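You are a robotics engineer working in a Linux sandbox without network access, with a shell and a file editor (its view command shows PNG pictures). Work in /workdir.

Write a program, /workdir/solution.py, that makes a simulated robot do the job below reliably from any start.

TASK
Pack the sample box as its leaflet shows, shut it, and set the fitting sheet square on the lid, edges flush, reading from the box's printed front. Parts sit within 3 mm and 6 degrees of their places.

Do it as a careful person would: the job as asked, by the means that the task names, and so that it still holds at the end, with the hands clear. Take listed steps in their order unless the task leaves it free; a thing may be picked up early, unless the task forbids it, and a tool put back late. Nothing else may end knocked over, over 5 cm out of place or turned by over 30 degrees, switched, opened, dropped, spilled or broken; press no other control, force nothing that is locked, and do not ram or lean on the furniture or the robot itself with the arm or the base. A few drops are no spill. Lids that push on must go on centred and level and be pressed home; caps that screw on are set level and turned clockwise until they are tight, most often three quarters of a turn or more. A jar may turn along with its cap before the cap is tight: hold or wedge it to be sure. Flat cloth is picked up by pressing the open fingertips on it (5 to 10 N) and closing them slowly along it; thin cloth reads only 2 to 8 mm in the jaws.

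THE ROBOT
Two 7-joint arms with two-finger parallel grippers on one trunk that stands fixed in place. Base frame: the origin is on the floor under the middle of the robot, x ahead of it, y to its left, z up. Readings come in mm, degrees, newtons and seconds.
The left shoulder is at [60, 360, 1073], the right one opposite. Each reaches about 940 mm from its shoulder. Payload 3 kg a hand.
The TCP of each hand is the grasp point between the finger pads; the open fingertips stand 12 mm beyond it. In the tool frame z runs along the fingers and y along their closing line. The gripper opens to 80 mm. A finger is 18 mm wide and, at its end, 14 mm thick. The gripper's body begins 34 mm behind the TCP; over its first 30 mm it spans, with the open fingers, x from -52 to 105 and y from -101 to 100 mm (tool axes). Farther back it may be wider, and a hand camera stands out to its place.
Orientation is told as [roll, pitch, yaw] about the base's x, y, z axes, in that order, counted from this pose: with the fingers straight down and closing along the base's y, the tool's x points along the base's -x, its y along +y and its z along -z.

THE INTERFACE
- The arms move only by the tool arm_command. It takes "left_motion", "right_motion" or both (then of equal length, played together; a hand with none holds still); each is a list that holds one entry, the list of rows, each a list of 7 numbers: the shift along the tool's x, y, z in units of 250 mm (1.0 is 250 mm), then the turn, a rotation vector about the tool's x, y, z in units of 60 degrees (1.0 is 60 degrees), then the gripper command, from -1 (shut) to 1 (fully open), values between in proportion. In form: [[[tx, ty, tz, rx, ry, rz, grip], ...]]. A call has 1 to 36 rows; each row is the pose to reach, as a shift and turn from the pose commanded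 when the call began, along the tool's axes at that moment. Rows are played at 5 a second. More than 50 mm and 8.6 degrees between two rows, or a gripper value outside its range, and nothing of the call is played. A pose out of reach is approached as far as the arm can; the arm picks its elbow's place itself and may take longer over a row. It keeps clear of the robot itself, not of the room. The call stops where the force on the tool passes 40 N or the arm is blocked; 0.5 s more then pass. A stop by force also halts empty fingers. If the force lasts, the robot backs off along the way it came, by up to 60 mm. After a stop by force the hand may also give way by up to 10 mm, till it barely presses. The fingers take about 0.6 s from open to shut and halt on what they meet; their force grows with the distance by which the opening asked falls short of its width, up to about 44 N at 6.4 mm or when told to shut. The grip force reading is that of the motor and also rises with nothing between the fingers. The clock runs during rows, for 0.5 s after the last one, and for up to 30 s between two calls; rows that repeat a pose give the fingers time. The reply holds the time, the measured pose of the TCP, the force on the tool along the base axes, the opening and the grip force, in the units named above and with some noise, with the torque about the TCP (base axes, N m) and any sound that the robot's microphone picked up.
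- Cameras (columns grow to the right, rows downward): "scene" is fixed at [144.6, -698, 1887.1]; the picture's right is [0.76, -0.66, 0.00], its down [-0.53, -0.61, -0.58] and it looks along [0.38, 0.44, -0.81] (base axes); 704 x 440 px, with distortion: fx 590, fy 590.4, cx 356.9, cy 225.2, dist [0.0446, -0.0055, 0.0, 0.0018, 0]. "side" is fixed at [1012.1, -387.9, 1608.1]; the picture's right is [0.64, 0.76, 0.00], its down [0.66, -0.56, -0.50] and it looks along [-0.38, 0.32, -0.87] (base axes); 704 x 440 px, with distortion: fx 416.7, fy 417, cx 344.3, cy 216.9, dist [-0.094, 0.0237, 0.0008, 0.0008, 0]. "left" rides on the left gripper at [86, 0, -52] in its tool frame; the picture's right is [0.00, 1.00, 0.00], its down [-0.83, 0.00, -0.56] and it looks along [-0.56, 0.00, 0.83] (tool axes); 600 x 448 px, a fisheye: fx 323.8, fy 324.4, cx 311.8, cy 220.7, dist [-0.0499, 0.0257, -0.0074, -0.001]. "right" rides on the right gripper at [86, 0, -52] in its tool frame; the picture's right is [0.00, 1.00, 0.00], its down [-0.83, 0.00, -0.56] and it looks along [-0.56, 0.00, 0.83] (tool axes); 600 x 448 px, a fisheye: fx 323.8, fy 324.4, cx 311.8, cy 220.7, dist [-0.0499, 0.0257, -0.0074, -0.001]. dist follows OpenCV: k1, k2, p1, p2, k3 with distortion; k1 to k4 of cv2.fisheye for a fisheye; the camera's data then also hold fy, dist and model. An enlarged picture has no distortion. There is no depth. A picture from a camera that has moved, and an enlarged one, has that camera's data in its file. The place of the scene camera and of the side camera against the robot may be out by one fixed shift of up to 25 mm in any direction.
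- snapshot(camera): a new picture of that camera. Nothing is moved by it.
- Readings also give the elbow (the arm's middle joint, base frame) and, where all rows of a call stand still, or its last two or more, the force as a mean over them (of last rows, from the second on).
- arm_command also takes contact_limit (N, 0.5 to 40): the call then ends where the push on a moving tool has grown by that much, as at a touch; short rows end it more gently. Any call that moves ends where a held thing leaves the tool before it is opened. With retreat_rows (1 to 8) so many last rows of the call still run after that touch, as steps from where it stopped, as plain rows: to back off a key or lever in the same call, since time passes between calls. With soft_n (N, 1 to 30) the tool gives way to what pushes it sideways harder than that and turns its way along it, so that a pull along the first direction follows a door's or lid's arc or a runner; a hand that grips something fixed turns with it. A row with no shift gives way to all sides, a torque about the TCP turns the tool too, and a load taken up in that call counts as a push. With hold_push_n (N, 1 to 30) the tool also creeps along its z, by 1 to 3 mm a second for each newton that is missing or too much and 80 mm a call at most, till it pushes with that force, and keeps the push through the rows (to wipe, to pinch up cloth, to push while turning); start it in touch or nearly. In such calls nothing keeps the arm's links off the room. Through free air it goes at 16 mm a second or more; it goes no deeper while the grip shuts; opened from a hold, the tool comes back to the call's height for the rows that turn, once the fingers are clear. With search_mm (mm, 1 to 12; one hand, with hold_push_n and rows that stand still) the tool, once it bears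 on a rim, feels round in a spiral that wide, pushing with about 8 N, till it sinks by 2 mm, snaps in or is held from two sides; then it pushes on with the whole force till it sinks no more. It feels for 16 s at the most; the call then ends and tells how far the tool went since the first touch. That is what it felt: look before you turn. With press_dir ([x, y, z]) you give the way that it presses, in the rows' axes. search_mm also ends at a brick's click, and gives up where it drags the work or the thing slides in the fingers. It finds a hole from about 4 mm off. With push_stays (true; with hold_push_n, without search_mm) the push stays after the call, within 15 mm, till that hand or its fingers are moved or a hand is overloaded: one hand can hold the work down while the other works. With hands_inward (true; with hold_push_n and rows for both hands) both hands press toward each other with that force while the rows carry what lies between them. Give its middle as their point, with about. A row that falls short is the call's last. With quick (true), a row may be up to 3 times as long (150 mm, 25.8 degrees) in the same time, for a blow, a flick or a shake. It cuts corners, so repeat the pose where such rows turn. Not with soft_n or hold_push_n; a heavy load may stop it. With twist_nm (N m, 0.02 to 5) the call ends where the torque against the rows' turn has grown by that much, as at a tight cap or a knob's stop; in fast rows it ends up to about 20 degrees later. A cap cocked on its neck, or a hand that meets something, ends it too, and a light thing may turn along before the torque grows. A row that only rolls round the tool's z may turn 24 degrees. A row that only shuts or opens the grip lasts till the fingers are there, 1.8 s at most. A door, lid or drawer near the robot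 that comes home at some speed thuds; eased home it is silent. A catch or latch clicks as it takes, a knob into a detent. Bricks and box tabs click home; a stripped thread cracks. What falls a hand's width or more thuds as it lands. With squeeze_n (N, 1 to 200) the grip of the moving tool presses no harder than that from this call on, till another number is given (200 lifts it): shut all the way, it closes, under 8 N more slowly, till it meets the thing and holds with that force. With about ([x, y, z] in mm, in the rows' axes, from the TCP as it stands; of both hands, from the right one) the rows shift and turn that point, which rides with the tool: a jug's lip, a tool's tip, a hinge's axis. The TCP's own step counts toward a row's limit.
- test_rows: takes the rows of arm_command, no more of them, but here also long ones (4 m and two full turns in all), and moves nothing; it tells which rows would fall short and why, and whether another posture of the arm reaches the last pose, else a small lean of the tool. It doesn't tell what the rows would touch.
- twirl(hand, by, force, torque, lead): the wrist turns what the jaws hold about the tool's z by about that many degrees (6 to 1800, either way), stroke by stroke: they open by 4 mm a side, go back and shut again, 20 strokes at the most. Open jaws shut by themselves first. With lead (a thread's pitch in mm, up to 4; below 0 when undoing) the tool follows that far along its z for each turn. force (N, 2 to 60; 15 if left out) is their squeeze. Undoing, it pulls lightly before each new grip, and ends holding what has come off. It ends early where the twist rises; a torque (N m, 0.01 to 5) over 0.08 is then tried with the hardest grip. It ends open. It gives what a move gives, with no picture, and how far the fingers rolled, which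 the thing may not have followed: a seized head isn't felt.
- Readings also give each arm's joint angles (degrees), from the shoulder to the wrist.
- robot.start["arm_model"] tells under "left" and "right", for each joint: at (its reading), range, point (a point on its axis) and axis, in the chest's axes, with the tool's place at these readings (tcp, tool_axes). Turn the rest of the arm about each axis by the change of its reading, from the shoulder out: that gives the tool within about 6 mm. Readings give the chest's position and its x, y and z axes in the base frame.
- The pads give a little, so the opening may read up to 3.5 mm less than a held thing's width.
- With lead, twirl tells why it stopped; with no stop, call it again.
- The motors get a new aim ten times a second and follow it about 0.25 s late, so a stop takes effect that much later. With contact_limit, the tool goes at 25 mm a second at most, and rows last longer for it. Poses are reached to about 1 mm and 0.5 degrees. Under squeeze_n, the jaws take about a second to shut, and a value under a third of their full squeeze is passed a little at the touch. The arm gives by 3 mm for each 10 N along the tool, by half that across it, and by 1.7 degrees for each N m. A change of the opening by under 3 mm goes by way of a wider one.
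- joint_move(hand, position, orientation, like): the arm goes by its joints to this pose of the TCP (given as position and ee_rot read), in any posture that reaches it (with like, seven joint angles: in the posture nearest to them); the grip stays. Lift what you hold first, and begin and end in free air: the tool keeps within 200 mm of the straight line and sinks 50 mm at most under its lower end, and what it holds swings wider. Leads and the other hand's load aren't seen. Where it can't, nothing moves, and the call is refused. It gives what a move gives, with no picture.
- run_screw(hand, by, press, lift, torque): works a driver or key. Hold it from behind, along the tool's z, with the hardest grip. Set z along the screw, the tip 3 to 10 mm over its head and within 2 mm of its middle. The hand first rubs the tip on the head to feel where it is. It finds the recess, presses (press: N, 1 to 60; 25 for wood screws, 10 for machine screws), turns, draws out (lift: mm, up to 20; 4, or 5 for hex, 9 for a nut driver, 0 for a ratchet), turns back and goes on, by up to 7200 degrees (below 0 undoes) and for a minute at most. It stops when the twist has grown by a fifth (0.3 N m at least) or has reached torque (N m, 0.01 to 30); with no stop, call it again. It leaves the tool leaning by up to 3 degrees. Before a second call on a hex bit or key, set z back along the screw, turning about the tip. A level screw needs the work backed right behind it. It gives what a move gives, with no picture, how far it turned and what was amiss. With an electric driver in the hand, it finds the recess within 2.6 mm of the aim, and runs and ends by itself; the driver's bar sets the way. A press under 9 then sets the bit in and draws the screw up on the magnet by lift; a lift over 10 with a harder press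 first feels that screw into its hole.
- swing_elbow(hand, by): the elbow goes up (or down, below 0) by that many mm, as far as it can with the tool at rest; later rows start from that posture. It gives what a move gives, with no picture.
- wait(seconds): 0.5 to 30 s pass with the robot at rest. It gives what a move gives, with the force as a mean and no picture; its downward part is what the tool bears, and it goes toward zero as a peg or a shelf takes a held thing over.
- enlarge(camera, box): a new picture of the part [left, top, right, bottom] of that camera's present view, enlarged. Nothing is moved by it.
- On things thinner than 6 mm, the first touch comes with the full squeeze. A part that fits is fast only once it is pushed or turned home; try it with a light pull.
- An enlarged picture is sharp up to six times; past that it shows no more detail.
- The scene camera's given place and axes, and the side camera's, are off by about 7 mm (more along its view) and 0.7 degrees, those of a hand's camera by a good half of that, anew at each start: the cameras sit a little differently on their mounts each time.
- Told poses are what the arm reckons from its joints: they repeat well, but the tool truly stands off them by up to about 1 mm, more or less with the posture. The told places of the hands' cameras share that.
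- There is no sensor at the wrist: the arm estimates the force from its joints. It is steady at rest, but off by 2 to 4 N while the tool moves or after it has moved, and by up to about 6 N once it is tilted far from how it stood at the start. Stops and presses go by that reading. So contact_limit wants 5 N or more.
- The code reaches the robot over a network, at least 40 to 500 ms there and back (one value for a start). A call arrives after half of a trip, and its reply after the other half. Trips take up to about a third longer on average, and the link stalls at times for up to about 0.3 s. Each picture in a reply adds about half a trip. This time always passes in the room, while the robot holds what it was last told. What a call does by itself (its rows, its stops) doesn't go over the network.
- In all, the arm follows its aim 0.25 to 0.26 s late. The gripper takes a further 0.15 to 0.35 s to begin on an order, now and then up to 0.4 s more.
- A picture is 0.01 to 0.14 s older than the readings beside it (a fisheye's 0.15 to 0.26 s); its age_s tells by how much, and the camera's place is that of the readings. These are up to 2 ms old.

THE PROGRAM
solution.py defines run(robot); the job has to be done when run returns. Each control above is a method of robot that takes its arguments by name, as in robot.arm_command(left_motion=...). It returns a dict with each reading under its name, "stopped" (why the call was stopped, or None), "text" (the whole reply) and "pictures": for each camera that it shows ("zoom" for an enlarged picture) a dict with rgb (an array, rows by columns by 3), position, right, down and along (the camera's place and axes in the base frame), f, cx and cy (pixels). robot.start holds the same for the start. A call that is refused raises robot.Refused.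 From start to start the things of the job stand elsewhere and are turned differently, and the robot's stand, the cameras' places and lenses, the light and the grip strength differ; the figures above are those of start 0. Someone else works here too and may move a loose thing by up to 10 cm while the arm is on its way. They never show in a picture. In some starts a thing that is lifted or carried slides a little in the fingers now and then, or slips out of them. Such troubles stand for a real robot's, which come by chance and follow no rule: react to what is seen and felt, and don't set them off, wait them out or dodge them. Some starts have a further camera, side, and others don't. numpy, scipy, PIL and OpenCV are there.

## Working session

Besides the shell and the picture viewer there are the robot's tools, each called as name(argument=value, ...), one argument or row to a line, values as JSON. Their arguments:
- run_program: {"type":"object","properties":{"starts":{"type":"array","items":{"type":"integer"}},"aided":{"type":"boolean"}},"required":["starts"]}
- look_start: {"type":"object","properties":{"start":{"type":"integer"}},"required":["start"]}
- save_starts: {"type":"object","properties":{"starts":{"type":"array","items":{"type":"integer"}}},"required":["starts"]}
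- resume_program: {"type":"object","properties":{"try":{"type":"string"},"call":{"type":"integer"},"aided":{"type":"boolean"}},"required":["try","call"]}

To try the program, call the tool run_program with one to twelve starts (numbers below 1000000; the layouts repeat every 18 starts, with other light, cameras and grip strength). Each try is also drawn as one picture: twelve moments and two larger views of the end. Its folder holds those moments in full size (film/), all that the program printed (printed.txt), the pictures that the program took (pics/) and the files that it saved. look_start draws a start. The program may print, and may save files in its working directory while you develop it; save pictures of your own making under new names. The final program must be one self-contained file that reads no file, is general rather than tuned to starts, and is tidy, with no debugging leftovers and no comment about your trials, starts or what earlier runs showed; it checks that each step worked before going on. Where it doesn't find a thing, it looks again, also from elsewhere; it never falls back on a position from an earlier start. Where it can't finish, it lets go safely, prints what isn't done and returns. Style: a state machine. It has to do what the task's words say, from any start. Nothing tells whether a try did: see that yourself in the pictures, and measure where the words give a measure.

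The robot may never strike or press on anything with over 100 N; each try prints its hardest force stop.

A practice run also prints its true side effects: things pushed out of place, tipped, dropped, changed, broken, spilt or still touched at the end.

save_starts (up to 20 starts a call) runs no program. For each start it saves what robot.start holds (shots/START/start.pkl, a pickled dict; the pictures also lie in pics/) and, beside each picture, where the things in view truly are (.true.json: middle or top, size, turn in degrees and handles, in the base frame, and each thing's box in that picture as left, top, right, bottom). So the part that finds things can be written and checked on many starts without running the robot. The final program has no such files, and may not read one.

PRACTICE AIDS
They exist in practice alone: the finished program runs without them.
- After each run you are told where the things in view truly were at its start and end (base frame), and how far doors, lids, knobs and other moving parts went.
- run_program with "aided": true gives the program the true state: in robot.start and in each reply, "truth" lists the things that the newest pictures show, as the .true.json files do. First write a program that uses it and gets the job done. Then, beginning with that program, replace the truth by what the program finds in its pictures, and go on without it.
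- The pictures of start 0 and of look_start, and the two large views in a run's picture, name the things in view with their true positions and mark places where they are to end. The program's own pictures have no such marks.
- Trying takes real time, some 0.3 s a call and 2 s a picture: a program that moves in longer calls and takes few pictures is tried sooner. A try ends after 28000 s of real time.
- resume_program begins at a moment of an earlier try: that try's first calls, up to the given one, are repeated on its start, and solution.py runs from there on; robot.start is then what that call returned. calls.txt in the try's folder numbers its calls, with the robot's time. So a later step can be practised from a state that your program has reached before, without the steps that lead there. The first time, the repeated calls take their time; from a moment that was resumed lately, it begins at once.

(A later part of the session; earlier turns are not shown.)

```bash
cd /workdir && cat src/30_vision.py src/40_scene.py
```

```text
# ---------------------------------------------------------------- pictures

GAMMA = 1.8
BENCH_COLOUR = np.array([170.0, 152.0, 128.0])
COLOURS = {  # hue, saturation and brightness in a picture that is balanced on the bench's colour
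    "red": ((-12, 13), (0.33, 1), (70, 999)),
    "orange": ((15, 37), (0.38, 1), (190, 999)),
    "yellow": ((40, 61), (0.45, 1), (140, 999)),
    "green": ((85, 136), (0.2, 1), (70, 999)),
    "teal": ((105, 180), (0.12, 1), (35, 170)),
    "blue": ((212, 236), (0.3, 1), (70, 999)),
    "white": ((-30, 330), (0, 0.15), (200, 999)),
    "steel": ((-30, 330), (0, 0.14), (90, 999)),
    "black": ((-30, 330), (0, 0.45), (0, 85)),
    "bench": ((24, 46), (0.16, 0.35), (95, 235)),
    "dull": ((-30, 330), (0, 0.35), (75, 200)),
}


def camera_pose(picture):
    pose = shift(*picture["position"])
    axes = np.array([picture["right"], picture["down"], picture["along"]], float).T
    pose[:3, :3] = Rotation.from_matrix(axes).as_matrix()
    return pose


class View:
    """One picture from a hand's camera, with the camera's place and the hand that was in the way."""

    def __init__(self, picture, hand, tool, opening):
        self.hand, self.tool, self.opening = hand, tool, opening
        self.told = self.pose = camera_pose(picture)
        self.mount = inverse(tool) @ self.told
        self.focus = np.array([picture["f"], picture.get("fy", picture["f"])])
        self.centre = np.array([picture["cx"], picture["cy"]])
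        self.bend = picture["dist"] if picture.get("model") == "fisheye" else None
        self.light = cv2.GaussianBlur(np.asarray(picture["rgb"], np.float32) ** GAMMA, (0, 0), 0.6)
        self.rgb = self.light ** (1 / GAMMA)
        self.hsv, self.shows_box = None, False
        self.blinds = [(pose, half + 2.0) for pose, half in finger_cuboids(tool, opening) + palm_cuboids(tool)]

    @property
    def eye(self):
        return place_of(self.pose)

    @property
    def true_tool(self):
        """Where the tool stands against the things in this picture."""
        return self.pose @ inverse(self.mount)

    def aim(self, pose):
        """The pose to ask of the arm, so that the tool gets to this pose among the things in the picture."""
        return self.tool @ inverse(self.true_tool) @ pose

    def lens(self, points):
        """The pixels of points given in the camera's frame."""
        aside = np.maximum(np.hypot(points[..., 0], points[..., 1]), 1e-9)
        angle = np.arctan2(aside, points[..., 2])
        if self.bend is None:
            radius = np.tan(np.minimum(angle, 1.4))
        else:
            angle = np.minimum(angle, 1.3)
            radius = angle * np.polyval([*self.bend[::-1], 1.0], angle ** 2)
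        return points[..., :2] * (radius / aside)[..., None] * self.focus + self.centre

    def pixels(self, points):
        return self.lens(carry(inverse(self.pose), points))

    def framed(self, pixels, border=3):
        inside = ((pixels >= border) & (pixels < np.array(self.rgb.shape[1::-1]) - 1 - border)).all(-1)
        return inside & (np.linalg.norm((pixels - self.centre) / self.focus, axis=-1) < 0.97)

    def sees(self, points, cuboids=()):
        return self.framed(self.pixels(points)) & ~screened(self.eye, points, self.blinds + list(cuboids))

    def sample(self, pixels, image=None):
        """Reads the picture, or a map of it, at a two-dimensional array of pixels."""
        return cv2.remap(self.rgb if image is None else image, pixels.astype(np.float32), None,
                         cv2.INTER_LINEAR, borderMode=cv2.BORDER_REPLICATE)

    def balance(self, bench):
        """Takes the light and the camera's cast out, given how the bench looks."""
        self.hsv = cv2.cvtColor((self.rgb * BENCH_COLOUR / bench).astype(np.float32), cv2.COLOR_RGB2HSV)
        self.hsv[..., 0] = (self.hsv[..., 0] + 30) % 360 - 30

    def shows(self, colour):
        low, high = np.array(COLOURS[colour]).T
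        return ((self.hsv >= low) & (self.hsv <= high)).all(-1).astype(np.float32)

    def read_at(self, points, image, cuboids):
        """A map's values at those of the points that are in sight; nothing, if few are."""
        seen = points[self.sees(points, cuboids)]
        return self.sample(self.pixels(seen)[None], image)[0] if len(seen) > 0.25 * len(points) else np.zeros(1)

    def share(self, colour, points, cuboids=()):
        return self.read_at(points, self.shows(colour), cuboids).mean()

    def ink(self, points, cuboids=()):
        """How much darker than the paper the print makes this stretch of it."""
        values = self.read_at(points, self.rgb[..., 0], cuboids) + 1.0
        return 1 - values.mean() / np.percentile(values, 80)

    def bare(self):
        """The wide, even, dull stretches of the picture: bench tops and floor."""
        smooth = cv2.GaussianBlur(self.rgb, (0, 0), 1.0)
        spread_near = cv2.morphologyEx(smooth, cv2.MORPH_GRADIENT, np.ones((3, 3))).max(-1)
        even = (self.shows("dull") + self.shows("bench") > 0) & (spread_near < 0.12 * smooth.max(-1))
        even = cv2.morphologyEx(even.astype(np.uint8), cv2.MORPH_OPEN, np.ones((5, 5)))
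        _, labels, stats, _ = cv2.connectedComponentsWithStats(even, connectivity=4)
        return cv2.dilate(even * (stats[labels, cv2.CC_STAT_AREA] > 2500), np.ones((3, 3)))


def plane(frame, x_span, y_span, z, cell):
    x, y = np.meshgrid(np.arange(*x_span, cell), np.arange(*y_span, cell), indexing="ij")
    return carry(frame, np.stack([x, y, np.full_like(x, z)], -1))


def search(views, pattern, radius, frame, spans, z, yaws, cuboids=(), cell=2.5, count=4):
    """The best places and yaws of a colour pattern in a level plane, as (score, pose), best first."""
    points = plane(frame, *spans, z, cell)
    steps = np.arange(-(radius // cell), radius // cell + 1) * cell
    x, y = np.meshgrid(steps, steps, indexing="ij")
    seen = [view.sees(points, cuboids) for view in views]
    pixels = [view.pixels(points) for view in views]
    maps = {colour: (sum(view.sample(at, view.shows(colour)) * clear for view, at, clear in zip(views, pixels, seen))
                     / np.maximum(sum(seen), 1)).astype(np.float32) for colour in pattern(x, y)}
    scores = []
    for yaw in yaws:
        turned = pattern(x * cos(yaw) + y * sin(yaw), y * cos(yaw) - x * sin(yaw))
        scores.append(np.mean([cv2.filter2D(maps[colour], -1, (wanted / wanted.sum() - banned / banned.sum()),
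                                            borderType=cv2.BORDER_CONSTANT)
                               for colour, (wanted, banned) in turned.items()], 0))
    best, best_yaw = np.max(scores, 0), np.asarray(yaws)[np.argmax(scores, 0)]
    found = []
    for _ in range(count):
        at = np.unravel_index(best.argmax(), best.shape)
        found.append((best[at], shift(*points[at]) @ turn_of(frame) @ turn(z=best_yaw[at])))
        best[np.linalg.norm(points - points[at], axis=-1) < 15] = -1
    return found


# ---------------------------------------------------------------- fitting outlines

@dataclass
class Fit:
    step: np.ndarray
    cover: np.ndarray
    samples: int = 0
    matched: int = 0
    score: float = 0.0
    surprise: float = 0.0

    @property
    def share(self):
        return self.matched / max(self.samples, 1)

    @property
    def merit(self):
        return self.score - self.surprise


def crossings(view, pixels, normals, tints, radius):
    """Where edges cross the normal through each pixel, and how clear they are, from 0 to 1."""
    steps = np.arange(-radius - 1, radius + 1.1, 0.5)
    line = pixels[:, None] + steps[:, None] * normals[:, None]
    aside = (normals[:, ::-1] * [1, -1])[:, None]
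    light = sum(view.sample(line + way * aside, view.light) for way in (-1.0, 0.0, 1.0)) / 3

    def rising(profile):
        change = profile[:, 2:] - profile[:, :-2]
        return np.where(tints.any(1)[:, None], (change * tints[:, None]).sum(-1), np.linalg.norm(change, axis=-1))

    rise, contrast = rising(light), rising(light ** (1 / GAMMA))
    before, here, after = rise[:, :-2], rise[:, 1:-1], rise[:, 2:]
    peaks = np.where((here > before) & (here >= after), np.maximum(contrast[:, 1:-1] - 3.0, 0), 0)
    places = steps[2:-2] + 0.25 * (before - after) / np.minimum(before - 2 * here + after, -1e-6)
    best = np.argsort(-peaks, axis=1)[:, :6]
    peaks, places = np.take_along_axis(peaks, best, 1), np.take_along_axis(places, best, 1)
    return np.where(peaks > 0, places, 0), peaks / (peaks + 5.0)


def observe(view, outline, relative, step, cover, cuboids):
    """How the outline's samples move with the step, and the edges that lie within their doubt."""
    seen = relative(view, step)
    edges = outline(place_of(inverse(seen)))
    edges = edges[view.sees(carry(view.pose @ seen, edges[:, 0]), cuboids)]
    if not len(edges):
        return np.zeros((0, len(step))), np.zeros((0, 6)), np.zeros((0, 6))
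    pixels, along, across = (view.lens(carry(seen, edges[:, 0] + 0.1 * way)) for way in (0, edges[:, 1], edges[:, 2]))
    normals = unit((along - pixels)[:, ::-1] * [1, -1])
    normals *= np.where(((across - pixels) * normals).sum(1) < 0, -1, 1)[:, None]
    slopes = np.stack([((view.lens(carry(relative(view, step + 0.01 * axis), edges[:, 0])) - pixels) * normals).sum(1)
                       for axis in np.eye(len(step))], 1) / 0.01
    doubt = np.sqrt(((slopes @ cover) * slopes).sum(1))
    radius = np.ceil(np.clip(3 * np.percentile(doubt, 80), 3, 60))
    return (slopes, *crossings(view, pixels, normals, edges[:, 3], radius))


def agreement(moves, places, clear, blur):
    return (clear * np.exp(-0.5 * ((moves[..., None] - places) / blur) ** 2)).max(-1)


def pull_in(change, slopes, places, clear, back, precision, blur):
    """Draws the outline onto the edges near it while the reach of each edge shrinks."""
    for width in np.geomspace(blur, 0.6, 8):
        pull = clear * np.exp(-0.5 * (((slopes @ change)[:, None] - places) / width) ** 2)
        pull /= (pull.sum(1, keepdims=True) + 0.25) * max(width, 1.2) ** 2
        firmness = precision + slopes.T @ (slopes * pull.sum(1)[:, None])
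        change = np.linalg.solve(firmness, slopes.T @ (pull * places).sum(1) + precision @ back)
    return change, firmness


def align(views, outline, relative, cover, cuboids=()):
    """Finds the step, within the doubt of this covariance, that lays an outline on the pictures' edges.

    relative(view, step) is the thing's pose in the camera's frame, outline(eye) its edges.
    """
    precision = np.linalg.inv(cover)
    fit = Fit(np.zeros(len(cover)), cover)
    for narrowing in (1.0, 0.2, 0.0):
        doubt = cover * narrowing ** 2
        slopes, places, clear = (np.concatenate(column) for column in zip(
            *(observe(view, outline, relative, fit.step, doubt, cuboids) for view in views)))
        if len(slopes) < 12:
            return Fit(np.zeros(len(cover)), cover)
        draws = np.random.default_rng(0).standard_normal((1 + int(2500 * narrowing), len(cover)))
        draws = 1.2 * narrowing * draws @ np.linalg.cholesky(cover).T
        draws[0] = 0
        few = slice(None, None, len(slopes) // 150 + 1)
        moves = draws @ slopes[few].T
        blur = max(1.0, moves.std() / 4)
        votes = agreement(moves, places[few], clear[few], blur).sum(1)
        trials = [pull_in(draws[i], slopes, places, clear, -fit.step, precision, blur) for i in np.argsort(-votes)[:6]]
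        change, firmness = max(trials, key=lambda trial: agreement(slopes @ trial[0], places, clear, 0.8).sum()
                               - 0.5 * (fit.step + trial[0]) @ precision @ (fit.step + trial[0]))
        hits = agreement(slopes @ change, places, clear, 0.8)
        step = fit.step + change
        fit = Fit(step, np.linalg.inv(firmness), len(hits), (hits > 0.25).sum(), hits.sum(), 0.5 * step @ precision @ step)
    return fit


def spread(*doubts):
    return np.diag(np.square(np.concatenate([np.ravel(doubt) for doubt in doubts])))
# ---------------------------------------------------------------- what is known of the scene

BOX_ZONE = ((350.0, 950.0), (-400.0, 400.0))
WORK_ZONE, SHEET_ZONE = ((-240.0, 420.0), (-500.0, 420.0)), ((-320.0, 440.0), (-340.0, 560.0))
MAP_ZONE, MAP_CELL, MAP_HEIGHTS = ((-260.0, 520.0), (-600.0, 560.0)), 6.0, np.arange(42.0, 330.0, 6.0)
MOUNTS = {"right": slice(0, 6), "left": slice(6, 12)}
CORNERS = np.array([[x, y, z] for x in (-1, 1) for y in (-1, 1) for z in (-1, 1)], float)


def level_step(pose, step):
    """The pose shifted along the base's axes and yawed."""
    return shift(*step[:3]) @ shift(*place_of(pose)) @ turn(z=step[3]) @ turn_of(pose)


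class Ground:
    """A map of the bench and of the most that unknown things can rise above it.

    A place is free where some camera has looked through it at bare ground.
    """

    def __init__(self, box):
        self.frame = box
        self.points = plane(box, *MAP_ZONE, 0.0, MAP_CELL)
        self.heights = np.full(self.points.shape[:2], MAP_HEIGHTS[-1])
        self.bench, self.whole_bench = np.zeros((2, *self.heights.shape), bool)
        local = carry(inverse(box), self.points)
        self.heights[patch(local[..., 0] - 70, local[..., 1], 155, BOX_WIDTH / 2 + 15)] = 0
        self.distances = None

    def carve(self, view, low_things):
        bare = view.bare()
        for pose, half in low_things:
            corners = view.pixels(carry(pose, CORNERS * (half + 4)))
            cv2.fillConvexPoly(bare, cv2.convexHull(corners.astype(np.int32)), 1)
        for height in MAP_HEIGHTS:
            doubted = np.flatnonzero(self.heights > height)
            points = self.points.reshape(-1, 3)[doubted] + [0, 0, height]
            pixels = view.pixels(points)
            hit = view.framed(pixels)
            hit[hit] = bare[tuple(pixels[hit, ::-1].astype(int).T)] > 0
            hit[hit] = ~screened(view.eye, points[hit], view.blinds)
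            self.heights.flat[doubted[hit]] = height if height > MAP_HEIGHTS[0] else 0
        self.bench |= view.sees(self.points) & (view.sample(view.pixels(self.points), view.shows("bench") * bare) > 0.5)
        self.whole_bench = ndimage.binary_closing(self.bench, np.ones((13, 13)))
        self.distances = None

    def cells(self, points):
        local = (carry(inverse(self.frame), points) - [MAP_ZONE[0][0], MAP_ZONE[1][0], 0]) / MAP_CELL
        top = np.array([*self.heights.shape, MAP_HEIGHTS[-1] / MAP_CELL + 10]) - 1
        return tuple(np.moveaxis(np.clip(np.rint(local), 0, top).astype(int), -1, 0))

    def distance(self, points):
        if self.distances is None:
            levels = np.arange(MAP_HEIGHTS[-1] / MAP_CELL + 10) * MAP_CELL
            heights = ndimage.grey_closing(ndimage.grey_opening(self.heights, 3), 9)
            self.distances = ndimage.distance_transform_edt(levels >= heights[..., None], MAP_CELL) - MAP_CELL / 2
        return self.distances[self.cells(points)]

    def on_bench(self, points):
        return self.whole_bench[self.cells(points)[:2]].all()


class Scene:
    """The things of the job, as the hands' cameras have seen them.

    The box and the errors of both cameras' mounts are estimated together, from every picture
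    that shows the box.
    """

    def __init__(self):
        self.state = np.zeros(16)
        self.cover = spread([3.5] * 3, [0.5] * 3, [3.5] * 3, [0.5] * 3, [6, 6, 0.5, 3])
        self.bench = {}
        self.ground = None
        self.lid = LID_OPEN
        self.loose, self.packed = {}, {}
        self.sheet = self.rest = None

    @property
    def box(self):
        return shift(*self.state[12:15]) @ turn(z=self.state[15])

    @property
    def sheet_place(self):
        """Where the sheet's face belongs: on the lid, with its heading toward the hinge."""
        return self.box @ shift(z=LID_TOP + SHEET_THICKNESS) @ turn(z=-90)

    def part_cuboids(self, but=()):
        poses = {**self.loose, **{part: self.box @ pose for part, pose in self.packed.items()}}
        return [(pose, part.half) for part, pose in poses.items() if part not in but]

    def sheet_cuboids(self):
        """The sheet, and the rest that it lay on."""
        x, y = SHEET_LENGTH / 2, SHEET_WIDTH / 2
        sheet = [] if self.sheet is None else [cuboid(self.sheet, (-x, x), (-y, y), (-SHEET_THICKNESS, 0))]
        return sheet + ([] if self.rest is None else [(self.rest, np.array(REST_SIZE) / 2 + [4, 8, 0])])

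    def screens(self, but=()):
        """What may hide a part from a camera."""
        return box_cuboids(self.box, 0.7) + lid_cuboids(self.box, self.lid) + self.part_cuboids(but) + self.sheet_cuboids()

    def map_ground(self, view):
        self.ground.carve(view, [cuboid(self.box, (-BOX_DEPTH / 2, BOX_DEPTH / 2), (-BOX_WIDTH / 2, BOX_WIDTH / 2), (0, BOX_HEIGHT))]
                          + self.part_cuboids() + self.sheet_cuboids())

    # The box and its lid

    def doubt_box(self, push):
        self.cover = self.cover + spread([0] * 12, push, push, 0, push / 3)

    def take_in(self, view):
        """Places a new picture and balances its colours; tells whether it shows the box."""
        view.mount = view.mount @ nudge(self.state[MOUNTS[view.hand]])
        view.pose = view.tool @ view.mount
        view.balance(self.bench.get(view.hand, np.median(view.rgb, (0, 1))))
        there = self.ground is not None and self.follow_box(view)
        if not there and not self.find_box(view):
            return False
        points = plane(self.box, (-100, 250), (-300, 170), 0.0, 8.0)
        points = points[view.sees(points, box_cuboids(self.box, -8) + self.screens())]
        if len(points) > 400:
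            self.bench[view.hand] = np.median(view.sample(view.pixels(points)[None])[0], 0)
            view.balance(self.bench[view.hand])
        return True

    def follow_box(self, view):
        """Lays the box's edges on the picture, allowing for a push that it may have had."""
        def camera(step):
            return view.told @ nudge((self.state + step[:16])[MOUNTS[view.hand]]) @ nudge(step[16:])

        def relative(_, step):
            state = self.state + step[:16]
            return inverse(camera(step)) @ shift(*state[12:15]) @ turn(z=state[15])

        def outline(eye):
            return box_outline(eye, [part for part in PARTS if part not in self.packed]) if self.lid else shut_box_outline(eye)

        def fit_within(drift):
            cover = block_diag(self.cover + spread([0] * 12, drift, drift, 0, drift / 2), spread([0.4] * 3, [0.06] * 3))
            return align([view], outline, relative, cover, self.screens()[1:] if self.lid else self.sheet_cuboids())

        still, pushed = fit_within(0.15), fit_within(4.0)
        fit = pushed if pushed.merit > still.merit + 3 else still
        if fit.matched < 50 or fit.share < 0.7:
            return False
        view.pose = camera(fit.step)
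        self.state, self.cover = self.state + fit.step[:16], fit.cover[:16, :16]
        view.mount = inverse(view.tool) @ view.told @ nudge(self.state[MOUNTS[view.hand]])
        return True

    def find_box(self, view):
        before = self.state, self.cover
        pattern, z = (box_pattern, FOAM_TOP) if self.lid else (plain_pattern("teal", BOX_DEPTH / 2, BOX_WIDTH / 2), LID_TOP)
        for score, pose in search([view], pattern, 160, shift(z=TABLE), BOX_ZONE, z, range(-60, 61, 4), cell=4.0):
            self.state = np.r_[self.state[:12], pose[:2, 3], TABLE, heading(pose)]
            self.cover = block_diag(self.cover[:12, :12], spread([6, 6, 0.5, 3]))
            if score > 0.3 and self.follow_box(view):
                self.ground = self.ground or Ground(self.box)
                return True
            self.state, self.cover = before
        return False

    def lid_angle(self, view):
        """The angle at which the lid covers the most of its colour in the picture, refined on its edges, or None."""
        face = plane(np.eye(4), (2, BOX_DEPTH), (2 - BOX_WIDTH / 2, BOX_WIDTH / 2), -LID_THICKNESS / 2, 4.0).reshape(-1, 3)
        teal = 2 * view.shows("teal") - 1

        def covered(angle):
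            lid = self.box @ lid_frame(angle)
            points = carry(lid, face)
            rays = view.eye - points
            areas = 16.0 * view.sees(points) * np.abs(rays @ lid[:3, 2]) / np.linalg.norm(rays, axis=1) ** 3
            return view.sample(view.pixels(points)[None], teal)[0] @ areas

        guess = max(np.arange(0.0, LID_OPEN + 1, 2.0), key=covered)
        if abs(unit(carry(inverse(self.box @ lid_frame(guess)), view.eye))[2]) < sin(12):
            return None
        fit = align([view], lid_outline, lambda _, step: inverse(view.pose) @ self.box @ lid_frame(guess + step[0]), spread(1.5))
        return guess + fit.step[0] if covered(guess) > 0.025 else None

    # The parts

    def fit_part(self, part, pose, views, doubt=2.5):
        """The part's pose on the bench near this one, or None where the pictures do not bear it out."""
        screens = self.screens([part])
        fit = align(views, part.outline, lambda view, step: inverse(view.pose) @ level_step(pose, step),
                    spread(doubt, doubt, 0.4, 0.01 if part.round else 60 * doubt / part.size[0] + 1), screens)
        pose = level_step(pose, fit.step)
        coloured = max(view.share(part.colour, carry(pose, part.painted()), screens) for view in views)
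        drilled = part.shape != "rail" or max(view.ink(carry(pose, part.spots()), screens) for view in views) > 0.1
        return pose if fit.matched > 20 and fit.share > 0.55 and coloured > 0.4 and drilled else None

    def find_part(self, part, views):
        yaws = [0] if part.round else np.arange(0, 180, 300 / part.size[0] + 2)
        screens = box_cuboids(self.box) + lid_cuboids(self.box, self.lid)
        for score, top in search(views, part.pattern, part.half[0] + 16, self.box, WORK_ZONE, part.size[2], yaws, screens):
            pose = self.fit_part(part, top @ shift(z=-part.half[2]), views) if score > 0.25 else None
            if pose is not None:
                self.loose[part] = pose
                return True
        return False

    def review(self, view):
        """Checks on the loose parts that lie in plain view; one that has gone is looked for, or else forgotten."""
        for part, pose in list(self.loose.items()):
            top = carry(pose, part.painted())
            if np.linalg.norm(place_of(pose) - view.eye) < 330 and view.sees(top, self.screens([part])).mean() > 0.7:
                self.loose[part] = self.fit_part(part, pose, [view])
                if self.loose[part] is None:
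                    del self.loose[part]
                    self.find_part(part, [view])

    def fit_held(self, part, hold, view):
        """The part's pose in the tool, which may have slid along the pads, or None."""
        def relative(_, step):
            return inverse(view.mount) @ nudge(step) @ hold

        steady, slid = (align([view], part.outline, relative, cover, box_cuboids(self.box, 0.7))
                        for cover in (spread(1.0, 0.3, 0.3, 0.3, 0.6, 0.3), spread(4.0, 0.3, 2.5, 0.3, 5.0, 0.3)))
        fit = slid if slid.score > 1.1 * steady.score else steady
        return nudge(fit.step) @ hold if fit.matched > 20 and fit.share > 0.5 else None

    def fit_in_box(self, part, view):
        """The pose of a part that was let go in its pocket, or None, and whether it lies flat on the floor of it."""
        seat = self.box @ part.seat()
        yaw = 0.01 if part.round else 1.0

        def relative(_, step):
            return inverse(view.pose) @ seat @ nudge(step)

        flat, free = (align([view], part.outline, relative, cover, self.screens([part]))
                      for cover in (spread(1.3, 1.3, 0.2, 0.2, 0.2, yaw), spread(2.5, 2.5, 4.0, 6.0, 6.0, 2 * yaw)))
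        level = flat.score > 0.8 * free.score or free.step[2] < 3 and np.linalg.norm(free.step[3:5]) < 3.5
        seated = level and flat.share > 0.5 and np.linalg.norm(flat.step[:2]) < 2.7
        fit = flat if seated else free
        return seat @ nudge(fit.step) if fit.share > 0.5 else None, seated

    # The sheet

    def fit_sheet(self, pose, views, doubt):
        screens = lid_cuboids(self.box, self.lid) + box_cuboids(self.box, 0.7)
        fit = align(views, sheet_outline, lambda view, step: inverse(view.pose) @ level_step(pose, step),
                    spread(doubt, doubt, 0.4, doubt / 2), screens)
        return level_step(pose, fit.step) if fit.matched > 40 and fit.share > 0.7 else None

    def find_sheet(self, views, height):
        """Finds the sheet lying level at this height, with y toward its heading, which is its darkest margin."""
        screens = lid_cuboids(self.box, self.lid) + box_cuboids(self.box, 0.7)
        for score, pose in search(views, plain_pattern("white", SHEET_LENGTH / 2, SHEET_WIDTH / 2), 152, self.box,
                                  SHEET_ZONE, height, range(0, 180, 4), screens, cell=4.0):
            pose = self.fit_sheet(pose, views, 4.0) if score > 0.25 else None
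            if pose is not None:
                margin = plane(np.eye(4), (-95, 95), (48, 68), 0.0, 1.0).reshape(-1, 3)
                self.sheet = max((pose, pose @ turn(z=180)), key=lambda way: max(
                    view.ink(carry(way, margin), screens) for view in views))
                return True
        return False
```

```bash
cd /workdir && cat src/50_plan.py
```

```text
# ---------------------------------------------------------------- planning

CRUISE = TABLE + 260.0
STAND_OFF = 55.0
WIDEST_GRASP = 66.0
RELEASE_SWING = 15.0  # by this much the jaws spring open as they let go


def skin(cuboids, spacing, radius=0.0):
    """Spheres, as rows of x, y, z and radius, on the faces of the cuboids."""
    found = []
    for pose, half in cuboids:
        grid = np.stack(np.meshgrid(*(np.linspace(-1, 1, int(2 * size / spacing) + 2) for size in half)), -1).reshape(-1, 3)
        found.append(carry(pose, grid[np.abs(grid).max(1) == 1] * half))
    points = np.concatenate(found)
    return np.c_[points, np.full(len(points), radius)]


@lru_cache(maxsize=None)
def hand_spheres(opening):
    tool = np.eye(4)
    camera = [cuboid(tool, (64, 107), (-15, 15), (-75, -32)), cuboid(tool, (22, 64), (-6, 6), (-95, -60))]
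    leads = [cuboid(tool, (-15, 15), (-104, 104), (-130, -110)), cuboid(tool, (-25, 25), (-88, 88), (-158, -120))]
    flange = [[0, 0, -back, radius] for back, radius in ((115, 38), (140, 47), (165, 50), (200, 56), (235, 56))]
    levels = np.arange(TIP, -38, -3.0)
    thickness = np.interp(-levels, (-TIP, 11, 15, 20), (14, 18.6, 21, 27))
    fingers = [[x, side * (opening / 2 + share * thick), z, 0] for z, thick in zip(levels, thickness)
               for side, share, x in product((1, -1), (0, 0.5, 1), (-9.5, 0, 9.5)) if x or share == 1 or z == TIP]
    return np.concatenate([fingers, skin(palm_cuboids(tool) + camera + leads, 14, 1.5), flange])


def arm_spheres(arm, tool, opening, load=()):
    """Spheres that stand for the hand, what it holds, the wrist and the forearm, which rises to the elbow."""
    hand = np.concatenate([hand_spheres(round(opening * 2) / 2)] + [skin([solid], 10) for solid in load])
    wrist = arm.wrist(tool)
    inward = unit(arm.shoulder - wrist)
    across = unit(np.cross(tool[:3, 2], inward))
    rising = unit(inward + [0, 0, 0.5])
    links = [wrist + aside * across + up * rising for aside in (-60, 0, 60) for up in (0, 80, 160)]
    return np.concatenate([np.c_[carry(tool, hand[:, :3]), hand[:, 3]], np.c_[links, np.full(len(links), 62.0)]])


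class Room:
    """What an arm must keep clear of."""

    def __init__(self, cuboids, ground=None):
        self.ground = ground
        self.back = np.array([inverse(pose) for pose, _ in cuboids])
        self.halves = np.array([half for _, half in cuboids])

    def distances(self, points):
        local = points @ self.back[:, :3, :3].transpose(0, 2, 1) + self.back[:, None, :3, 3]
        beyond = np.abs(local) - self.halves[:, None]
        distances = (np.linalg.norm(np.maximum(beyond, 0), axis=-1) + np.minimum(beyond.max(-1), 0)).min(0)
        return np.minimum(distances, self.ground.distance(points) - 3) if self.ground else distances

    def clearance(self, spheres):
        return (np.minimum(self.distances(spheres[:, :3]), spheres[:, 2] - TABLE) - spheres[:, 3]).min()


@dataclass
class Grasp:
    """A way to hold a part: the tool's pose, the part's pose in the tool, and the way out from there."""
    tool: np.ndarray
    hold: np.ndarray
    span: float
    jaws: float
    out: np.ndarray

    @property
    def stand_off(self):
        return shift(*STAND_OFF * self.out) @ self.tool


class Planner:
    """Chooses grasps, places and routes that keep an arm clear of the scene."""

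    def __init__(self, scene, arm):
        self.scene, self.arm = scene, arm

    def room(self, but=(), lid=None):
        scene = self.scene
        return Room(box_cuboids(scene.box) + lid_cuboids(scene.box, scene.lid if lid is None else lid)
                    + scene.part_cuboids(but) + scene.sheet_cuboids(), scene.ground)

    def clearance(self, room, tool, opening, load=()):
        return room.clearance(arm_spheres(self.arm, tool, opening, load))

    def way_out(self, room, tool, jaws, hold, part, margin):
        """A direction in which the hand can come and leave, with and without the part, or None."""
        if self.clearance(room, tool, jaws) < margin:
            return None
        load = [(hold, part.half - margin - 1)]
        for out in (UP, -tool[:3, 2]):
            poses = [shift(*back * out) @ tool for back in (8, 18, 30, 42, STAND_OFF)]
            if self.arm.reaches(poses[-1]) and all(self.clearance(room, pose, jaws, load) > margin for pose in poses):
                return out
        return None

    def grasp_options(self, part, pose, leaning):
        """Grasps in reach, the most natural first, as (tool, hold, span, whether it may go straight into the box)."""
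        options = []
        leans = product(range(-48, 49, 12), (0, 8, -8, 16, -16), (0, 20, -20, 35, -35) if part.shape == "rail" else (0,))
        for yaw, (pitch, roll, along), shy in product(range(0, 360, 15 if part.round else 90),
                                                      leans if leaning else [(0, 0, 0)], (0, 4)):
            span = part.size[1 if part.round or yaw % 180 == 0 else 0]
            plain = abs(pitch) <= 12 and not roll and not along
            if span > WIDEST_GRASP or part.round and roll:
                continue
            point = along, 0, part.half[2] + TIP - max((part.depth if plain else 13) - shy, 7)
            tool = levelled(pose) @ tool_pose(point, yaw, pitch, roll)
            if self.arm.reaches(tool):
                hold = inverse(tool_pose(point, 0 if part.round else yaw, pitch))
                plain = plain and (part.round or (yaw % 180 == 90) == (part.shape == "pack"))
                cost = abs(pitch) + 3 * abs(roll) + abs(along) + shy + abs(self.arm.wind(tool) - 20) / 15 + 40 * (not plain)
                options.append((cost, len(options), tool, hold, span, plain))
        return [option[2:] for option in sorted(options)]

    def grasps(self, part, pose, room, only_easy=False):
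        """The grasps that are clear; roomy ones come before tight ones."""
        options = self.grasp_options(part, pose, not only_easy)
        rounds = list(product((True, False), ((8.0, 5.0), (4.5, 2.0))))
        for plain, (play, margin) in rounds[:1] if only_easy else rounds:
            for tool, hold, span, kind in options:
                aslant = part.size[2] * abs(tool[2, 1])
                jaws = min(span + 2 * play + aslant, FULL_OPENING)
                out = self.way_out(room, tool, jaws, hold, part, margin) if kind == plain else None
                if out is not None:
                    yield Grasp(tool, hold, span, jaws, out)

    def best_grasp(self, part, but=(), lid=None):
        return next(self.grasps(part, self.scene.loose[part], self.room([part, *but], lid)), None)

    def dragging(self, part, lid=None):
        """Where to press the shut fingertips on a part that no grasp gets at, and how to slide it out, or None."""
        scene, pose = self.scene, self.scene.loose[part]
        room, top = self.room([part], lid), place_of(pose) + UP * part.half[2]
        presses = [tool_pose(top, yaw, pitch) @ shift(9 * np.sign(pitch), 0, -TIP)
                   for pitch, yaw in product((0, -15, 15, -30, 30, -45), range(0, 360, 15))]
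        presses = [tool for tool in presses if self.arm.reaches(tool) and self.arm.reaches(shift(z=STAND_OFF) @ tool)
                   and all(self.clearance(room, shift(z=up) @ tool, 0) > 4 for up in (0, 25, STAND_OFF))]
        body = skin([(pose, part.half)], 8)[:, :3]
        margin = min(room.distances(body).min() - 1, 6.0)
        for length, way in product((25, 45, 65, 90) if presses else (), range(0, 360, 20)):
            slides = [shift(far * cos(way), far * sin(way)) for far in np.linspace(0, length, 7)]
            if not scene.ground.on_bench(place_of(slides[-1] @ pose)) or any(
                    room.distances(carry(slide, body)).min() < margin for slide in slides):
                continue
            if next(self.grasps(part, slides[-1] @ pose, room, True), None):
                for tool in presses:
                    if all(self.clearance(room, slide @ tool, 0) > 4 for slide in slides):
                        return tool, shift(*place_of(slides[-1]) * 1.1)
        return None

    def packing(self, part, hold, span):
        """Where in the box's frame to let the part go: as deep in its pocket as leaves the jaws room to open.

        The rail lies so near the back wall that the hand has to lean away from it.
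        """
        scene, depth, rail = self.scene, FOAM_TOP - SEAT, part.shape == "rail"
        room = Room(box_cuboids(scene.box) + lid_cuboids(scene.box, LID_OPEN) + scene.part_cuboids([part]))
        options = []
        for yaw, lean, sink in product(range(0, 360, 90 if part.round else 180), (10, 12) if rail else (0,), (8, 7, 6, 5, 4, 3)):
            pivot = shift(*part.pocket, FOAM_TOP - sink / 2)
            aim = pivot @ turn(y=-lean) @ inverse(pivot) @ part.seat(depth - sink) @ turn(z=yaw)
            tool = scene.box @ aim @ inverse(hold)
            if self.arm.reaches(tool) and tool[2, 2] < -cos(20):
                aside = np.linalg.norm((tool @ self.arm.mount)[:2, 3] - scene.box[:2, 3])
                options.append((lean - 1.5 * sink + aside / 20, len(options), aim, tool))
        for opening, margin in ((span, 1.0),) if rail else ((span + RELEASE_SWING, 0.5), (span + RELEASE_SWING, -0.8)):
            for _, _, aim, tool in sorted(options):
                if self.clearance(room, tool, opening) > margin and all(
                        self.clearance(room, shift(z=up) @ tool, span) > 0.5 for up in (0, 10, 20)):
                    return aim
        return None

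    def parking(self, part, hold, span):
        """A way to set the part down where it hinders no other and can be taken straight into the box, or None."""
        scene = self.scene
        room, later = self.room([part]), self.room([part], LID_OPEN)
        here = place_of(self.arm.pose)
        spots = []
        for point, yaw in product(plane(scene.box, (-195, 240), (-360, 100), part.half[2], 15.0).reshape(-1, 3), range(0, 360, 30)):
            pose = shift(*point) @ turn(z=yaw)
            if self.arm.stretch(pose @ FINGERS_DOWN) < LONGEST_REACH - 25:
                spots.append((np.linalg.norm(point - here), len(spots), pose))
        outline = skin([(np.eye(4), part.half * [1, 1, 0])], 10)[:, :3]
        wanted = [self.best_grasp(other) for other in PARTS if other in scene.loose]
        reserved = [arm_spheres(self.arm, grasp.tool, grasp.jaws) for grasp in wanted if grasp]
        for free, kept in ((38.0, reserved), (24.0, reserved), (14.0, reserved), (14.0, reserved[:1])):
            for _, _, pose in sorted(spots):
                points, tool = carry(pose, outline), pose @ inverse(hold)
                if not scene.ground.on_bench(points) or later.distances(points).min() < free or not self.arm.reaches(tool):
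                    continue
                if any(Room([(pose, part.half + 5)]).distances(spheres[:, :3]).min() < 4 for spheres in kept):
                    continue
                jaws = min(span + RELEASE_SWING, FULL_OPENING)
                out = self.way_out(room, tool, jaws, hold, part, 4.0)
                if out is not None and next(self.grasps(part, pose, later, True), None) and self.arm.can_follow([tool]):
                    return Grasp(tool, hold, span, jaws, out)
        return None

    def route(self, goal, opening, load=()):
        """Stops that lead to the goal: up, across at the lowest height that is clear, and down."""
        start, room = self.arm.pose, self.room()
        margin = min(12.0, *(self.clearance(room, pose, opening, load) - 1 for pose in (start, goal)))
        lowest = max(start[2, 3], goal[2, 3])
        for height in [None, *np.arange(lowest, max(lowest, CRUISE) + 20, 20)]:
            stops = [goal] if height is None else [shift(z=height - pose[2, 3]) @ pose for pose in (start, goal)] + [goal]
            if all(self.clearance(room, pose, opening, load) > margin for pose in self.arm.way(stops, 15.0, 8.0)):
                break
        return stops
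```

```bash
cd /workdir && sed -n 1,420p src/60_job.py
```

```text
# ---------------------------------------------------------------- the job

# Views: the camera's x, y and height, the tool's yaw, and the slant of the line of sight.
FIRST_VIEWS = ((430, -130, 450, 0, 22), (470, 60, 470, 0, 25), (470, -300, 470, 0, 25))
PART_VIEWS = ((-70, -280, 330, 10, 10), (50, -330, 330, 90, 20), (180, -250, 350, 160, 0), (110, -80, 340, 195, 8))
OUTER_VIEW = (60, -490, 420, 90, 22)
SLANTED_BOX_VIEW, BOX_VIEW, FRONT_VIEW = (0, 20, 330, -45, 22), (-60, -20, 350, 0, 15), (-170, 0, 320, 0, 35)
LID_VIEWS = {"right": (140, -210, 340, 100, 25), "left": (10, 130, 340, 10, 12)}
BEHIND_VIEWS = ((190, -190, 340, 110, 25), (210, -50, 360, 150, 0))
LEFT_VIEWS = ((-80, 10, 330, 10, 12), (-90, 230, 330, 0, 12), (20, 300, 330, -90, 18), (130, 170, 340, -175, 5))

PECKS = 0.0, 0.0, -1.0, 1.0, -1.8, 1.8
CAGE_RADIUS, CAGE_PITCH, CAGE_ROLL = 120.0, 84.0, 35.0

# Scooping: the sheet's tilt, the fingers' slope and their opening, from under the edge to the grip.
SCOOP = ((2, 40, 80), (6, 33, 70), (10, 26, 56), (14, 20, 40), (18, 19, 20), (20, 20, 8), (20, 20, 0))
UNSCOOP = ((17, 17, 8), (13, 20, 40), (10, 26, 66), (8.5, 36, 80))
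SCOOP_SLOPE, SCOOP_INSET, PAD_BACK = 42.0, 8.0, 8.0
SHEET_RUN_ON = 6.0


def cage_pose(box, angle, inset):
    """The left tool with the lid's side edge between its fingers, this far in."""
    point = carry(box @ lid_frame(angle), (CAGE_RADIUS, BOX_WIDTH / 2 - inset, -LID_THICKNESS / 2))
    roll = np.clip(angle - 90, -CAGE_ROLL, CAGE_ROLL)
    return shift(*point) @ turn_of(box) @ turn(y=roll) @ tool_pose((0, 0, 0), 90, CAGE_PITCH)


def cage_opening(angle):
    """Wide enough that the lid slides between the pads and is never pinched."""
    return 10.0 + 0.8 * max(abs(angle - 90) - CAGE_ROLL, 0)


def scoop_pose(sheet, pivot, sheet_tilt, slope, opening):
    """The tool with its lower pad under the end of a sheet that tilts about a line at this x."""
    arm = pivot + SHEET_LENGTH / 2 - SCOOP_INSET
    touch = shift(pivot - arm * cos(sheet_tilt), 0, arm * sin(sheet_tilt) - SHEET_THICKNESS)
    return sheet @ touch @ turn(y=slope - 90) @ tool_pose((0, 0, 0), -90) @ shift(0, opening / 2, PAD_BACK)


class Job:
    """The state machine. Each state is a method that returns the next one."""

    def __init__(self, robot):
        self.robot = robot
        self.scene = Scene()
        self.right, self.left = (Arm(robot, name) for name in HANDS)
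        self.planners = {arm: Planner(self.scene, arm) for arm in (self.right, self.left)}
        self.planner = self.planners[self.right]
        self.attempts = Counter()
        self.part = self.hold = self.span = None
        self.sheet_hold = None
        self.sheet_set = False

    def run(self):
        state = self.survey
        try:
            while state:
                state = state()
        except (Trouble, self.robot.Refused) as trouble:
            print("Stopped:", trouble)
            self.let_go()
        for arm in (self.right, self.left):
            self.park(arm)
        self.report()

    def attempt(self, what, limit):
        self.attempts[what] += 1
        if self.attempts[what] > limit:
            raise Trouble(f"could not {what}")

    def report(self):
        left_over = [f"pack the {part.name}" for part in PARTS if part not in self.scene.packed]
        left_over += ["shut the lid"] * bool(self.scene.lid) + ["set the sheet on the lid"] * (not self.sheet_set)
        print("Not done: " + ", ".join(left_over) if left_over else "Done.")

    # Moving about and looking

    def soar(self, arm, goal, jaws):
        """Rises above everything and goes to a pose that is as high."""
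        rise = CRUISE - arm.pose[2, 3]
        if rise > 30:
            arm.move(shift(z=rise) @ arm.pose)
        return arm.move(goal, jaws=jaws)

    def park(self, arm):
        goal = arm.viewpoint(np.array([330, 400 * arm.side, TABLE + 420]), 0, tilt(arm.mount))
        for _ in range(2):
            if gap(arm.pose, goal)[0] > 30:
                self.soar(arm, goal, arm.jaws)
        return gap(arm.pose, goal)[0] < 100

    def make_room(self, arm):
        """Only one arm at a time works over the bench."""
        if not self.park(self.left if arm is self.right else self.right):
            raise Trouble("one arm is in the way of the other")

    def fly(self, arm, goal):
        self.make_room(arm)
        return self.soar(arm, goal, FULL_OPENING)

    def travel(self, arm, goal, jaws=None, load=()):
        self.make_room(arm)
        opening = arm.opening if jaws is None else max(jaws, arm.opening)
        return arm.move(*self.planners[arm].route(goal, opening, load), jaws=jaws, step=25.0 if load else 40.0)

    def look(self, arm):
        """Takes a picture and brings the scene up to date with it."""
        view = arm.picture()
        if arm is self.right and self.hold is not None:
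            view.blinds.append((arm.pose @ self.hold, self.part.half + 2))
        view.shows_box = self.scene.take_in(view)
        if self.scene.ground:
            self.scene.review(view)
        return view

    def look_from(self, arm, spot, frame=None):
        frame = self.scene.box if frame is None else frame
        self.fly(arm, arm.viewpoint(carry(frame, spot[:3]), heading(frame) + spot[3], spot[4]))
        return self.look(arm)

    def find_box(self):
        for spot in FIRST_VIEWS:
            view = self.look_from(self.right, spot, shift(z=TABLE))
            if view.shows_box:
                return view
        raise Trouble("the box is not to be seen")

    def take_stock(self, views):
        """Looks for every part that is unaccounted for, and maps the ground."""
        for part in self.missing():
            self.scene.find_part(part, views)
        for view in views:
            self.scene.map_ground(view)

    def missing(self):
        return [part for part in PARTS if part not in self.scene.packed and part not in self.scene.loose]

    def measure_lid(self, arm):
        for spot in (LID_VIEWS[arm.name], FRONT_VIEW):
            angle = self.scene.lid_angle(self.look_from(arm, spot))
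            if angle is not None:
                self.scene.lid = 0.0 if angle < 2.0 else LID_OPEN if angle > LID_OPEN - 10 else angle
                return self.scene.lid
        raise Trouble("the lid is not to be seen")

    def find_sheet(self, views):
        """Looks for the sheet on its rest, on the shut lid and on the bench."""
        heights = [REST_SIZE[2]] + [LID_TOP] * (not self.scene.lid) + [0.0]
        self.scene.sheet = None
        if not any(self.scene.find_sheet(views, height + SHEET_THICKNESS) for height in heights):
            return False
        if self.sheet_lies_at(REST_SIZE[2]):
            self.scene.rest = self.scene.sheet @ shift(z=-SHEET_THICKNESS - REST_SIZE[2] / 2)
        return True

    def sheet_lies_at(self, height):
        return abs(self.scene.sheet[2, 3] - TABLE - height) < 6

    # States: taking stock

    def survey(self):
        views = [self.find_box()] + [self.look_from(self.right, spot) for spot in (SLANTED_BOX_VIEW, *PART_VIEWS, OUTER_VIEW)]
        left_views = [self.look_from(self.left, spot) for spot in LEFT_VIEWS]
        self.find_sheet(left_views)
        self.take_stock(views + left_views)
        return self.choose

    def choose(self):
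        """Decides which part to take up next, and whether the lid has to make way for it."""
        scene, planner = self.scene, self.planner
        waiting = [part for part in PARTS if part not in scene.packed]
        if not waiting:
            return self.shut_lid
        if scene.lid < LID_OPEN:
            self.part = next((part for part in waiting if part in scene.loose
                              and not planner.best_grasp(part, lid=LID_OPEN) and planner.best_grasp(part)), None)
            return self.pick if self.part else self.open_lid
        self.part = waiting[0]
        if self.part not in scene.loose:
            return self.search
        if planner.best_grasp(self.part):
            return self.pick
        if planner.best_grasp(self.part, lid=LID_RAISED):
            return self.raise_lid
        for other in waiting[1:]:
            if other in scene.loose and planner.best_grasp(self.part, [other]) and planner.best_grasp(other):
                self.part = other
                return self.pick
        if planner.dragging(self.part):
            return self.drag
        del scene.loose[self.part]
        return self.search

    def search(self):
        """Looks over the bench again; a part that is nowhere on it lies under the lid."""
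        self.attempt(f"find the {self.part.name} where a hand can take it", 5)
        views = []
        for spot in (*PART_VIEWS, BOX_VIEW):
            views.append(self.look_from(self.right, spot))
            if self.scene.find_part(self.part, views[-1:]):
                break
        self.take_stock(views)
        return self.choose if self.part in self.scene.loose else self.raise_lid

    # States: the lid

    def swing_lid(self, to):
        """Takes the lid's edge loosely between the left fingers, leads it to this angle and leaves it."""
        arm, scene = self.left, self.scene
        self.look_from(arm, LID_VIEWS["left"])
        box, start = scene.box, scene.lid
        if not self.travel(arm, cage_pose(box, start, -40), 50.0):
            return
        if arm.move(cage_pose(box, start, 0), step=15.0, contact_limit=8):
            angles = np.linspace(start, to, int(abs(to - start) / 4) + 2)
            arm.grip(cage_opening(start))
            arm.play([cage_pose(box, angle, 0) for angle in angles], [cage_opening(angle) for angle in angles])
            if to > LID_AJAR:
                arm.grip(40.0)
            scene.lid = 0.0 if to <= LID_AJAR else LID_OPEN if to > LID_OPEN - 10 else to
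        arm.move(shift(*40 * box[:3, 1]) @ arm.pose, step=10.0)
        arm.move(shift(z=90) @ arm.pose, jaws=50.0)
        scene.doubt_box(2.0)

    def raise_lid(self):
        """Stands the lid up, short of where it would fall shut, to get at what lies under it."""
        self.attempt("get at what lies under the lid", 4)
        self.swing_lid(LID_RAISED)
        if self.measure_lid(self.right) == LID_OPEN:
            return self.raise_lid
        if not self.scene.lid:
            raise Trouble("the lid fell shut")
        self.take_stock([self.look_from(self.right, spot) for spot in BEHIND_VIEWS])
        return self.choose

    def open_lid(self):
        self.attempt("open the lid again", 6)
        self.swing_lid(LID_OPEN - 2)
        return self.choose if self.measure_lid(self.left) == LID_OPEN else self.open_lid

    def shut_lid(self):
        self.attempt("shut the lid", 3)
        self.swing_lid(LID_AJAR)
        return self.shut_lid if self.measure_lid(self.left) else self.locate_sheet

    # States: the parts

    def pick(self):
        arm, part, scene = self.right, self.part, self.scene
        self.attempt(f"pick up the {part.name}", 10)
        for _ in range(3):
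            planned = scene.loose[part]
            grasp = next((grasp for grasp in self.planner.grasps(part, planned, self.planner.room([part]))
                          if arm.can_follow([grasp.stand_off, grasp.tool])), None)
            if grasp is None or not self.travel(arm, grasp.stand_off, grasp.jaws):
                break
            view = self.look(arm)
            if part not in scene.loose:
                break
            moved = scene.loose[part] @ inverse(planned)
            tool = view.aim(moved @ grasp.tool)
            if gap(tool, grasp.tool)[0] < 3 and self.planner.clearance(self.planner.room([part]), tool, grasp.jaws) > 1:
                return self.close_on(grasp, tool)
        return self.choose

    def drag(self):
        """Slides a part out of a tight corner under the fingertips."""
        arm, part, scene = self.right, self.part, self.scene
        self.attempt(f"slide the {part.name} out", 5)
        planned, (tool, slide) = scene.loose[part], self.planner.dragging(part)
        if self.travel(arm, shift(z=STAND_OFF) @ tool, 0.0):
            self.look(arm)
            if part in scene.loose and gap(planned, scene.loose[part])[0] < 4:
                self.slide(arm, tool, slide, 9.0)
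                scene.loose[part] = slide @ planned
                arm.grip(FULL_OPENING / 2)
                self.look(arm)
        return self.choose

    def slide(self, arm, tool, motion, force):
        """Sets the fingertips on a thing at this pose, moves them while they press, and lifts them off."""
        arm.move(shift(z=8) @ tool, step=20.0)
        arm.move(shift(z=-2) @ tool, step=1.5, contact_limit=5)
        press = {"hold_push_n": force, "press_dir": (-arm.pose[2, :3]).tolist()}
        arm.play([arm.pose] * 3, **press)
        arm.move(motion @ arm.pose, step=3.0, swing=1.0, **press)
        arm.move(shift(z=12) @ arm.pose, step=5.0)
        arm.move(shift(z=STAND_OFF - 12) @ arm.pose, step=25.0)

    def close_on(self, grasp, tool):
        arm, part = self.right, self.part
        away = shift(*STAND_OFF * grasp.out) @ tool
        arm.move(shift(*25 * grasp.out) @ tool, step=15.0)
        if arm.move(tool, step=5.0, contact_limit=9):
            arm.settle(tool)
            arm.grip(0.0, squeeze_n=part.squeeze)
            if abs(arm.opening - grasp.span + 1) < 3.5:
                del self.scene.loose[part]
                self.hold, self.span = grasp.hold, grasp.span
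                arm.move(shift(*-20 * grasp.out) @ away, step=8.0)
                return self.carry
            arm.grip(grasp.jaws)
        arm.move(away, step=15.0)
        self.look(arm)
        return self.choose

    def load(self):
        return [(self.hold, self.part.half)]

    def check_hold(self):
        """Looks at the part in the fingers; returns the picture, or None if the part has gone."""
        if self.right.opening < self.span - 5:
            return None
        view = self.look(self.right)
        view.blinds.pop()
        hold = self.scene.fit_held(self.part, self.hold, view)
        if hold is None:
            return None
        self.hold = hold
        return view

    def carry(self):
        """Decides whether the part goes into the box now or is set down first."""
        if not self.check_hold():
            return self.dropped
        due = next(part for part in PARTS if part not in self.scene.packed)
        ready = self.part is due and self.scene.lid == LID_OPEN
        return self.pack if ready and self.planner.packing(self.part, self.hold, self.span) is not None else self.set_aside

    def set_aside(self):
        arm, part = self.right, self.part
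        self.attempt(f"set the {part.name} down", 8)
        spot = self.planner.parking(part, self.hold, self.span)
        if spot is None:
            raise Trouble(f"there is no room to set the {part.name} down")
        before = self.hold
        self.travel(arm, shift(*-20 * spot.out) @ spot.stand_off, load=self.load())
        if not self.check_hold():
            return self.dropped
        if gap(before, self.hold)[1] > 3 or self.planner.way_out(self.planner.room(), spot.tool, spot.jaws, before, part, 2.0) is None:
            return self.set_aside
        arm.move(shift(z=-0.5) @ spot.tool @ before @ inverse(self.hold), step=5.0, contact_limit=7)
        self.release(spot.jaws, spot.out)
        self.scene.loose[part] = spot.tool @ before
        self.look(arm)
        return self.choose

    def release(self, jaws, out):
        arm = self.right
        arm.grip(jaws)
        self.hold = None
        arm.move(shift(*15 * out) @ arm.pose, step=5.0)
        arm.move(shift(*(STAND_OFF - 15) * out) @ arm.pose, step=20.0)

    def pack(self):
        """Brings the part over its pocket and down to the foam, steering by pictures that show both."""
        arm, part, scene = self.right, self.part, self.scene
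        self.attempt(f"get the {part.name} into its pocket", 6)
        view = None
        for height in (BOX_HEIGHT + 14, FOAM_TOP + 6):
            aim = self.planner.packing(part, self.hold, self.span)
            if aim is None:
                return self.withdraw
            goal = scene.box @ shift(z=height + part.half[2] - aim[2, 3]) @ aim @ inverse(self.hold)
            arrived = self.lower(view.aim(goal)) if view else self.travel(arm, goal, load=self.load())
            view = self.check_hold()
            if view is None:
                return self.dropped
            if not arrived or not view.shows_box:
                return self.withdraw
        return self.insert(view)

    def insert(self, view):
        """Sinks the part in its pocket; where it meets the rim, it is tried a little to either side."""
        arm, part, scene = self.right, self.part, self.scene
        for aside in PECKS:
            aim = self.planner.packing(part, self.hold, self.span)
            if aim is None or not view.shows_box:
                break
            self.lower(view.aim(scene.box @ aim @ inverse(self.hold) @ shift(x=aside)))
            view = self.check_hold()
            if view is None:
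                return self.dropped
            off = inverse(aim) @ inverse(scene.box) @ view.true_tool @ self.hold
            if view.shows_box and np.abs(off[:2, 3]).max() < 2.2 and off[2, 3] < 1.5 and tilt(off) < 2.5:
                self.release(self.span + RELEASE_SWING - 2, UP)
                scene.doubt_box(3.0 if part.shape == "rail" else 0.7)
                return self.check_pocket
            arm.move(shift(z=max(FOAM_TOP + 4 + part.half[2] - aim[2, 3] - off[2, 3], 3)) @ arm.pose, step=5.0)
        return self.withdraw

    def lower(self, goal):
        """Gets in line above the goal, then comes down on it by touch."""
        arm = self.right
        above = shift(z=max(arm.pose[2, 3] - goal[2, 3], 0)) @ goal
        return arm.move(above, step=10.0, swing=3.0) and arm.move(goal, step=4.0, contact_limit=7)

    def withdraw(self):
        """Lifts the part out of the box for another go."""
        arm = self.right
        bottom = (arm.pose @ self.hold)[2, 3] - self.part.half[2]
        arm.move(shift(z=max(TABLE + BOX_HEIGHT + 30 - bottom, 20)) @ arm.pose, step=10.0)
        return self.carry

    def check_pocket(self):
        arm, part, scene = self.right, self.part, self.scene
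        scene.packed[part] = part.seat()
        pose, seated = scene.fit_in_box(part, self.look(arm))
        if not seated:
            pose, seated = scene.fit_in_box(part, self.look_from(arm, (part.pocket[0] - 50, part.pocket[1] / 2, 240, 0, 15)))
        if seated:
            scene.packed[part] = inverse(scene.box) @ pose
            print(f"Packed the {part.name}.")
            return self.choose
        del scene.packed[part]
        if pose is not None:
            scene.loose[part] = pose
        return self.choose
```

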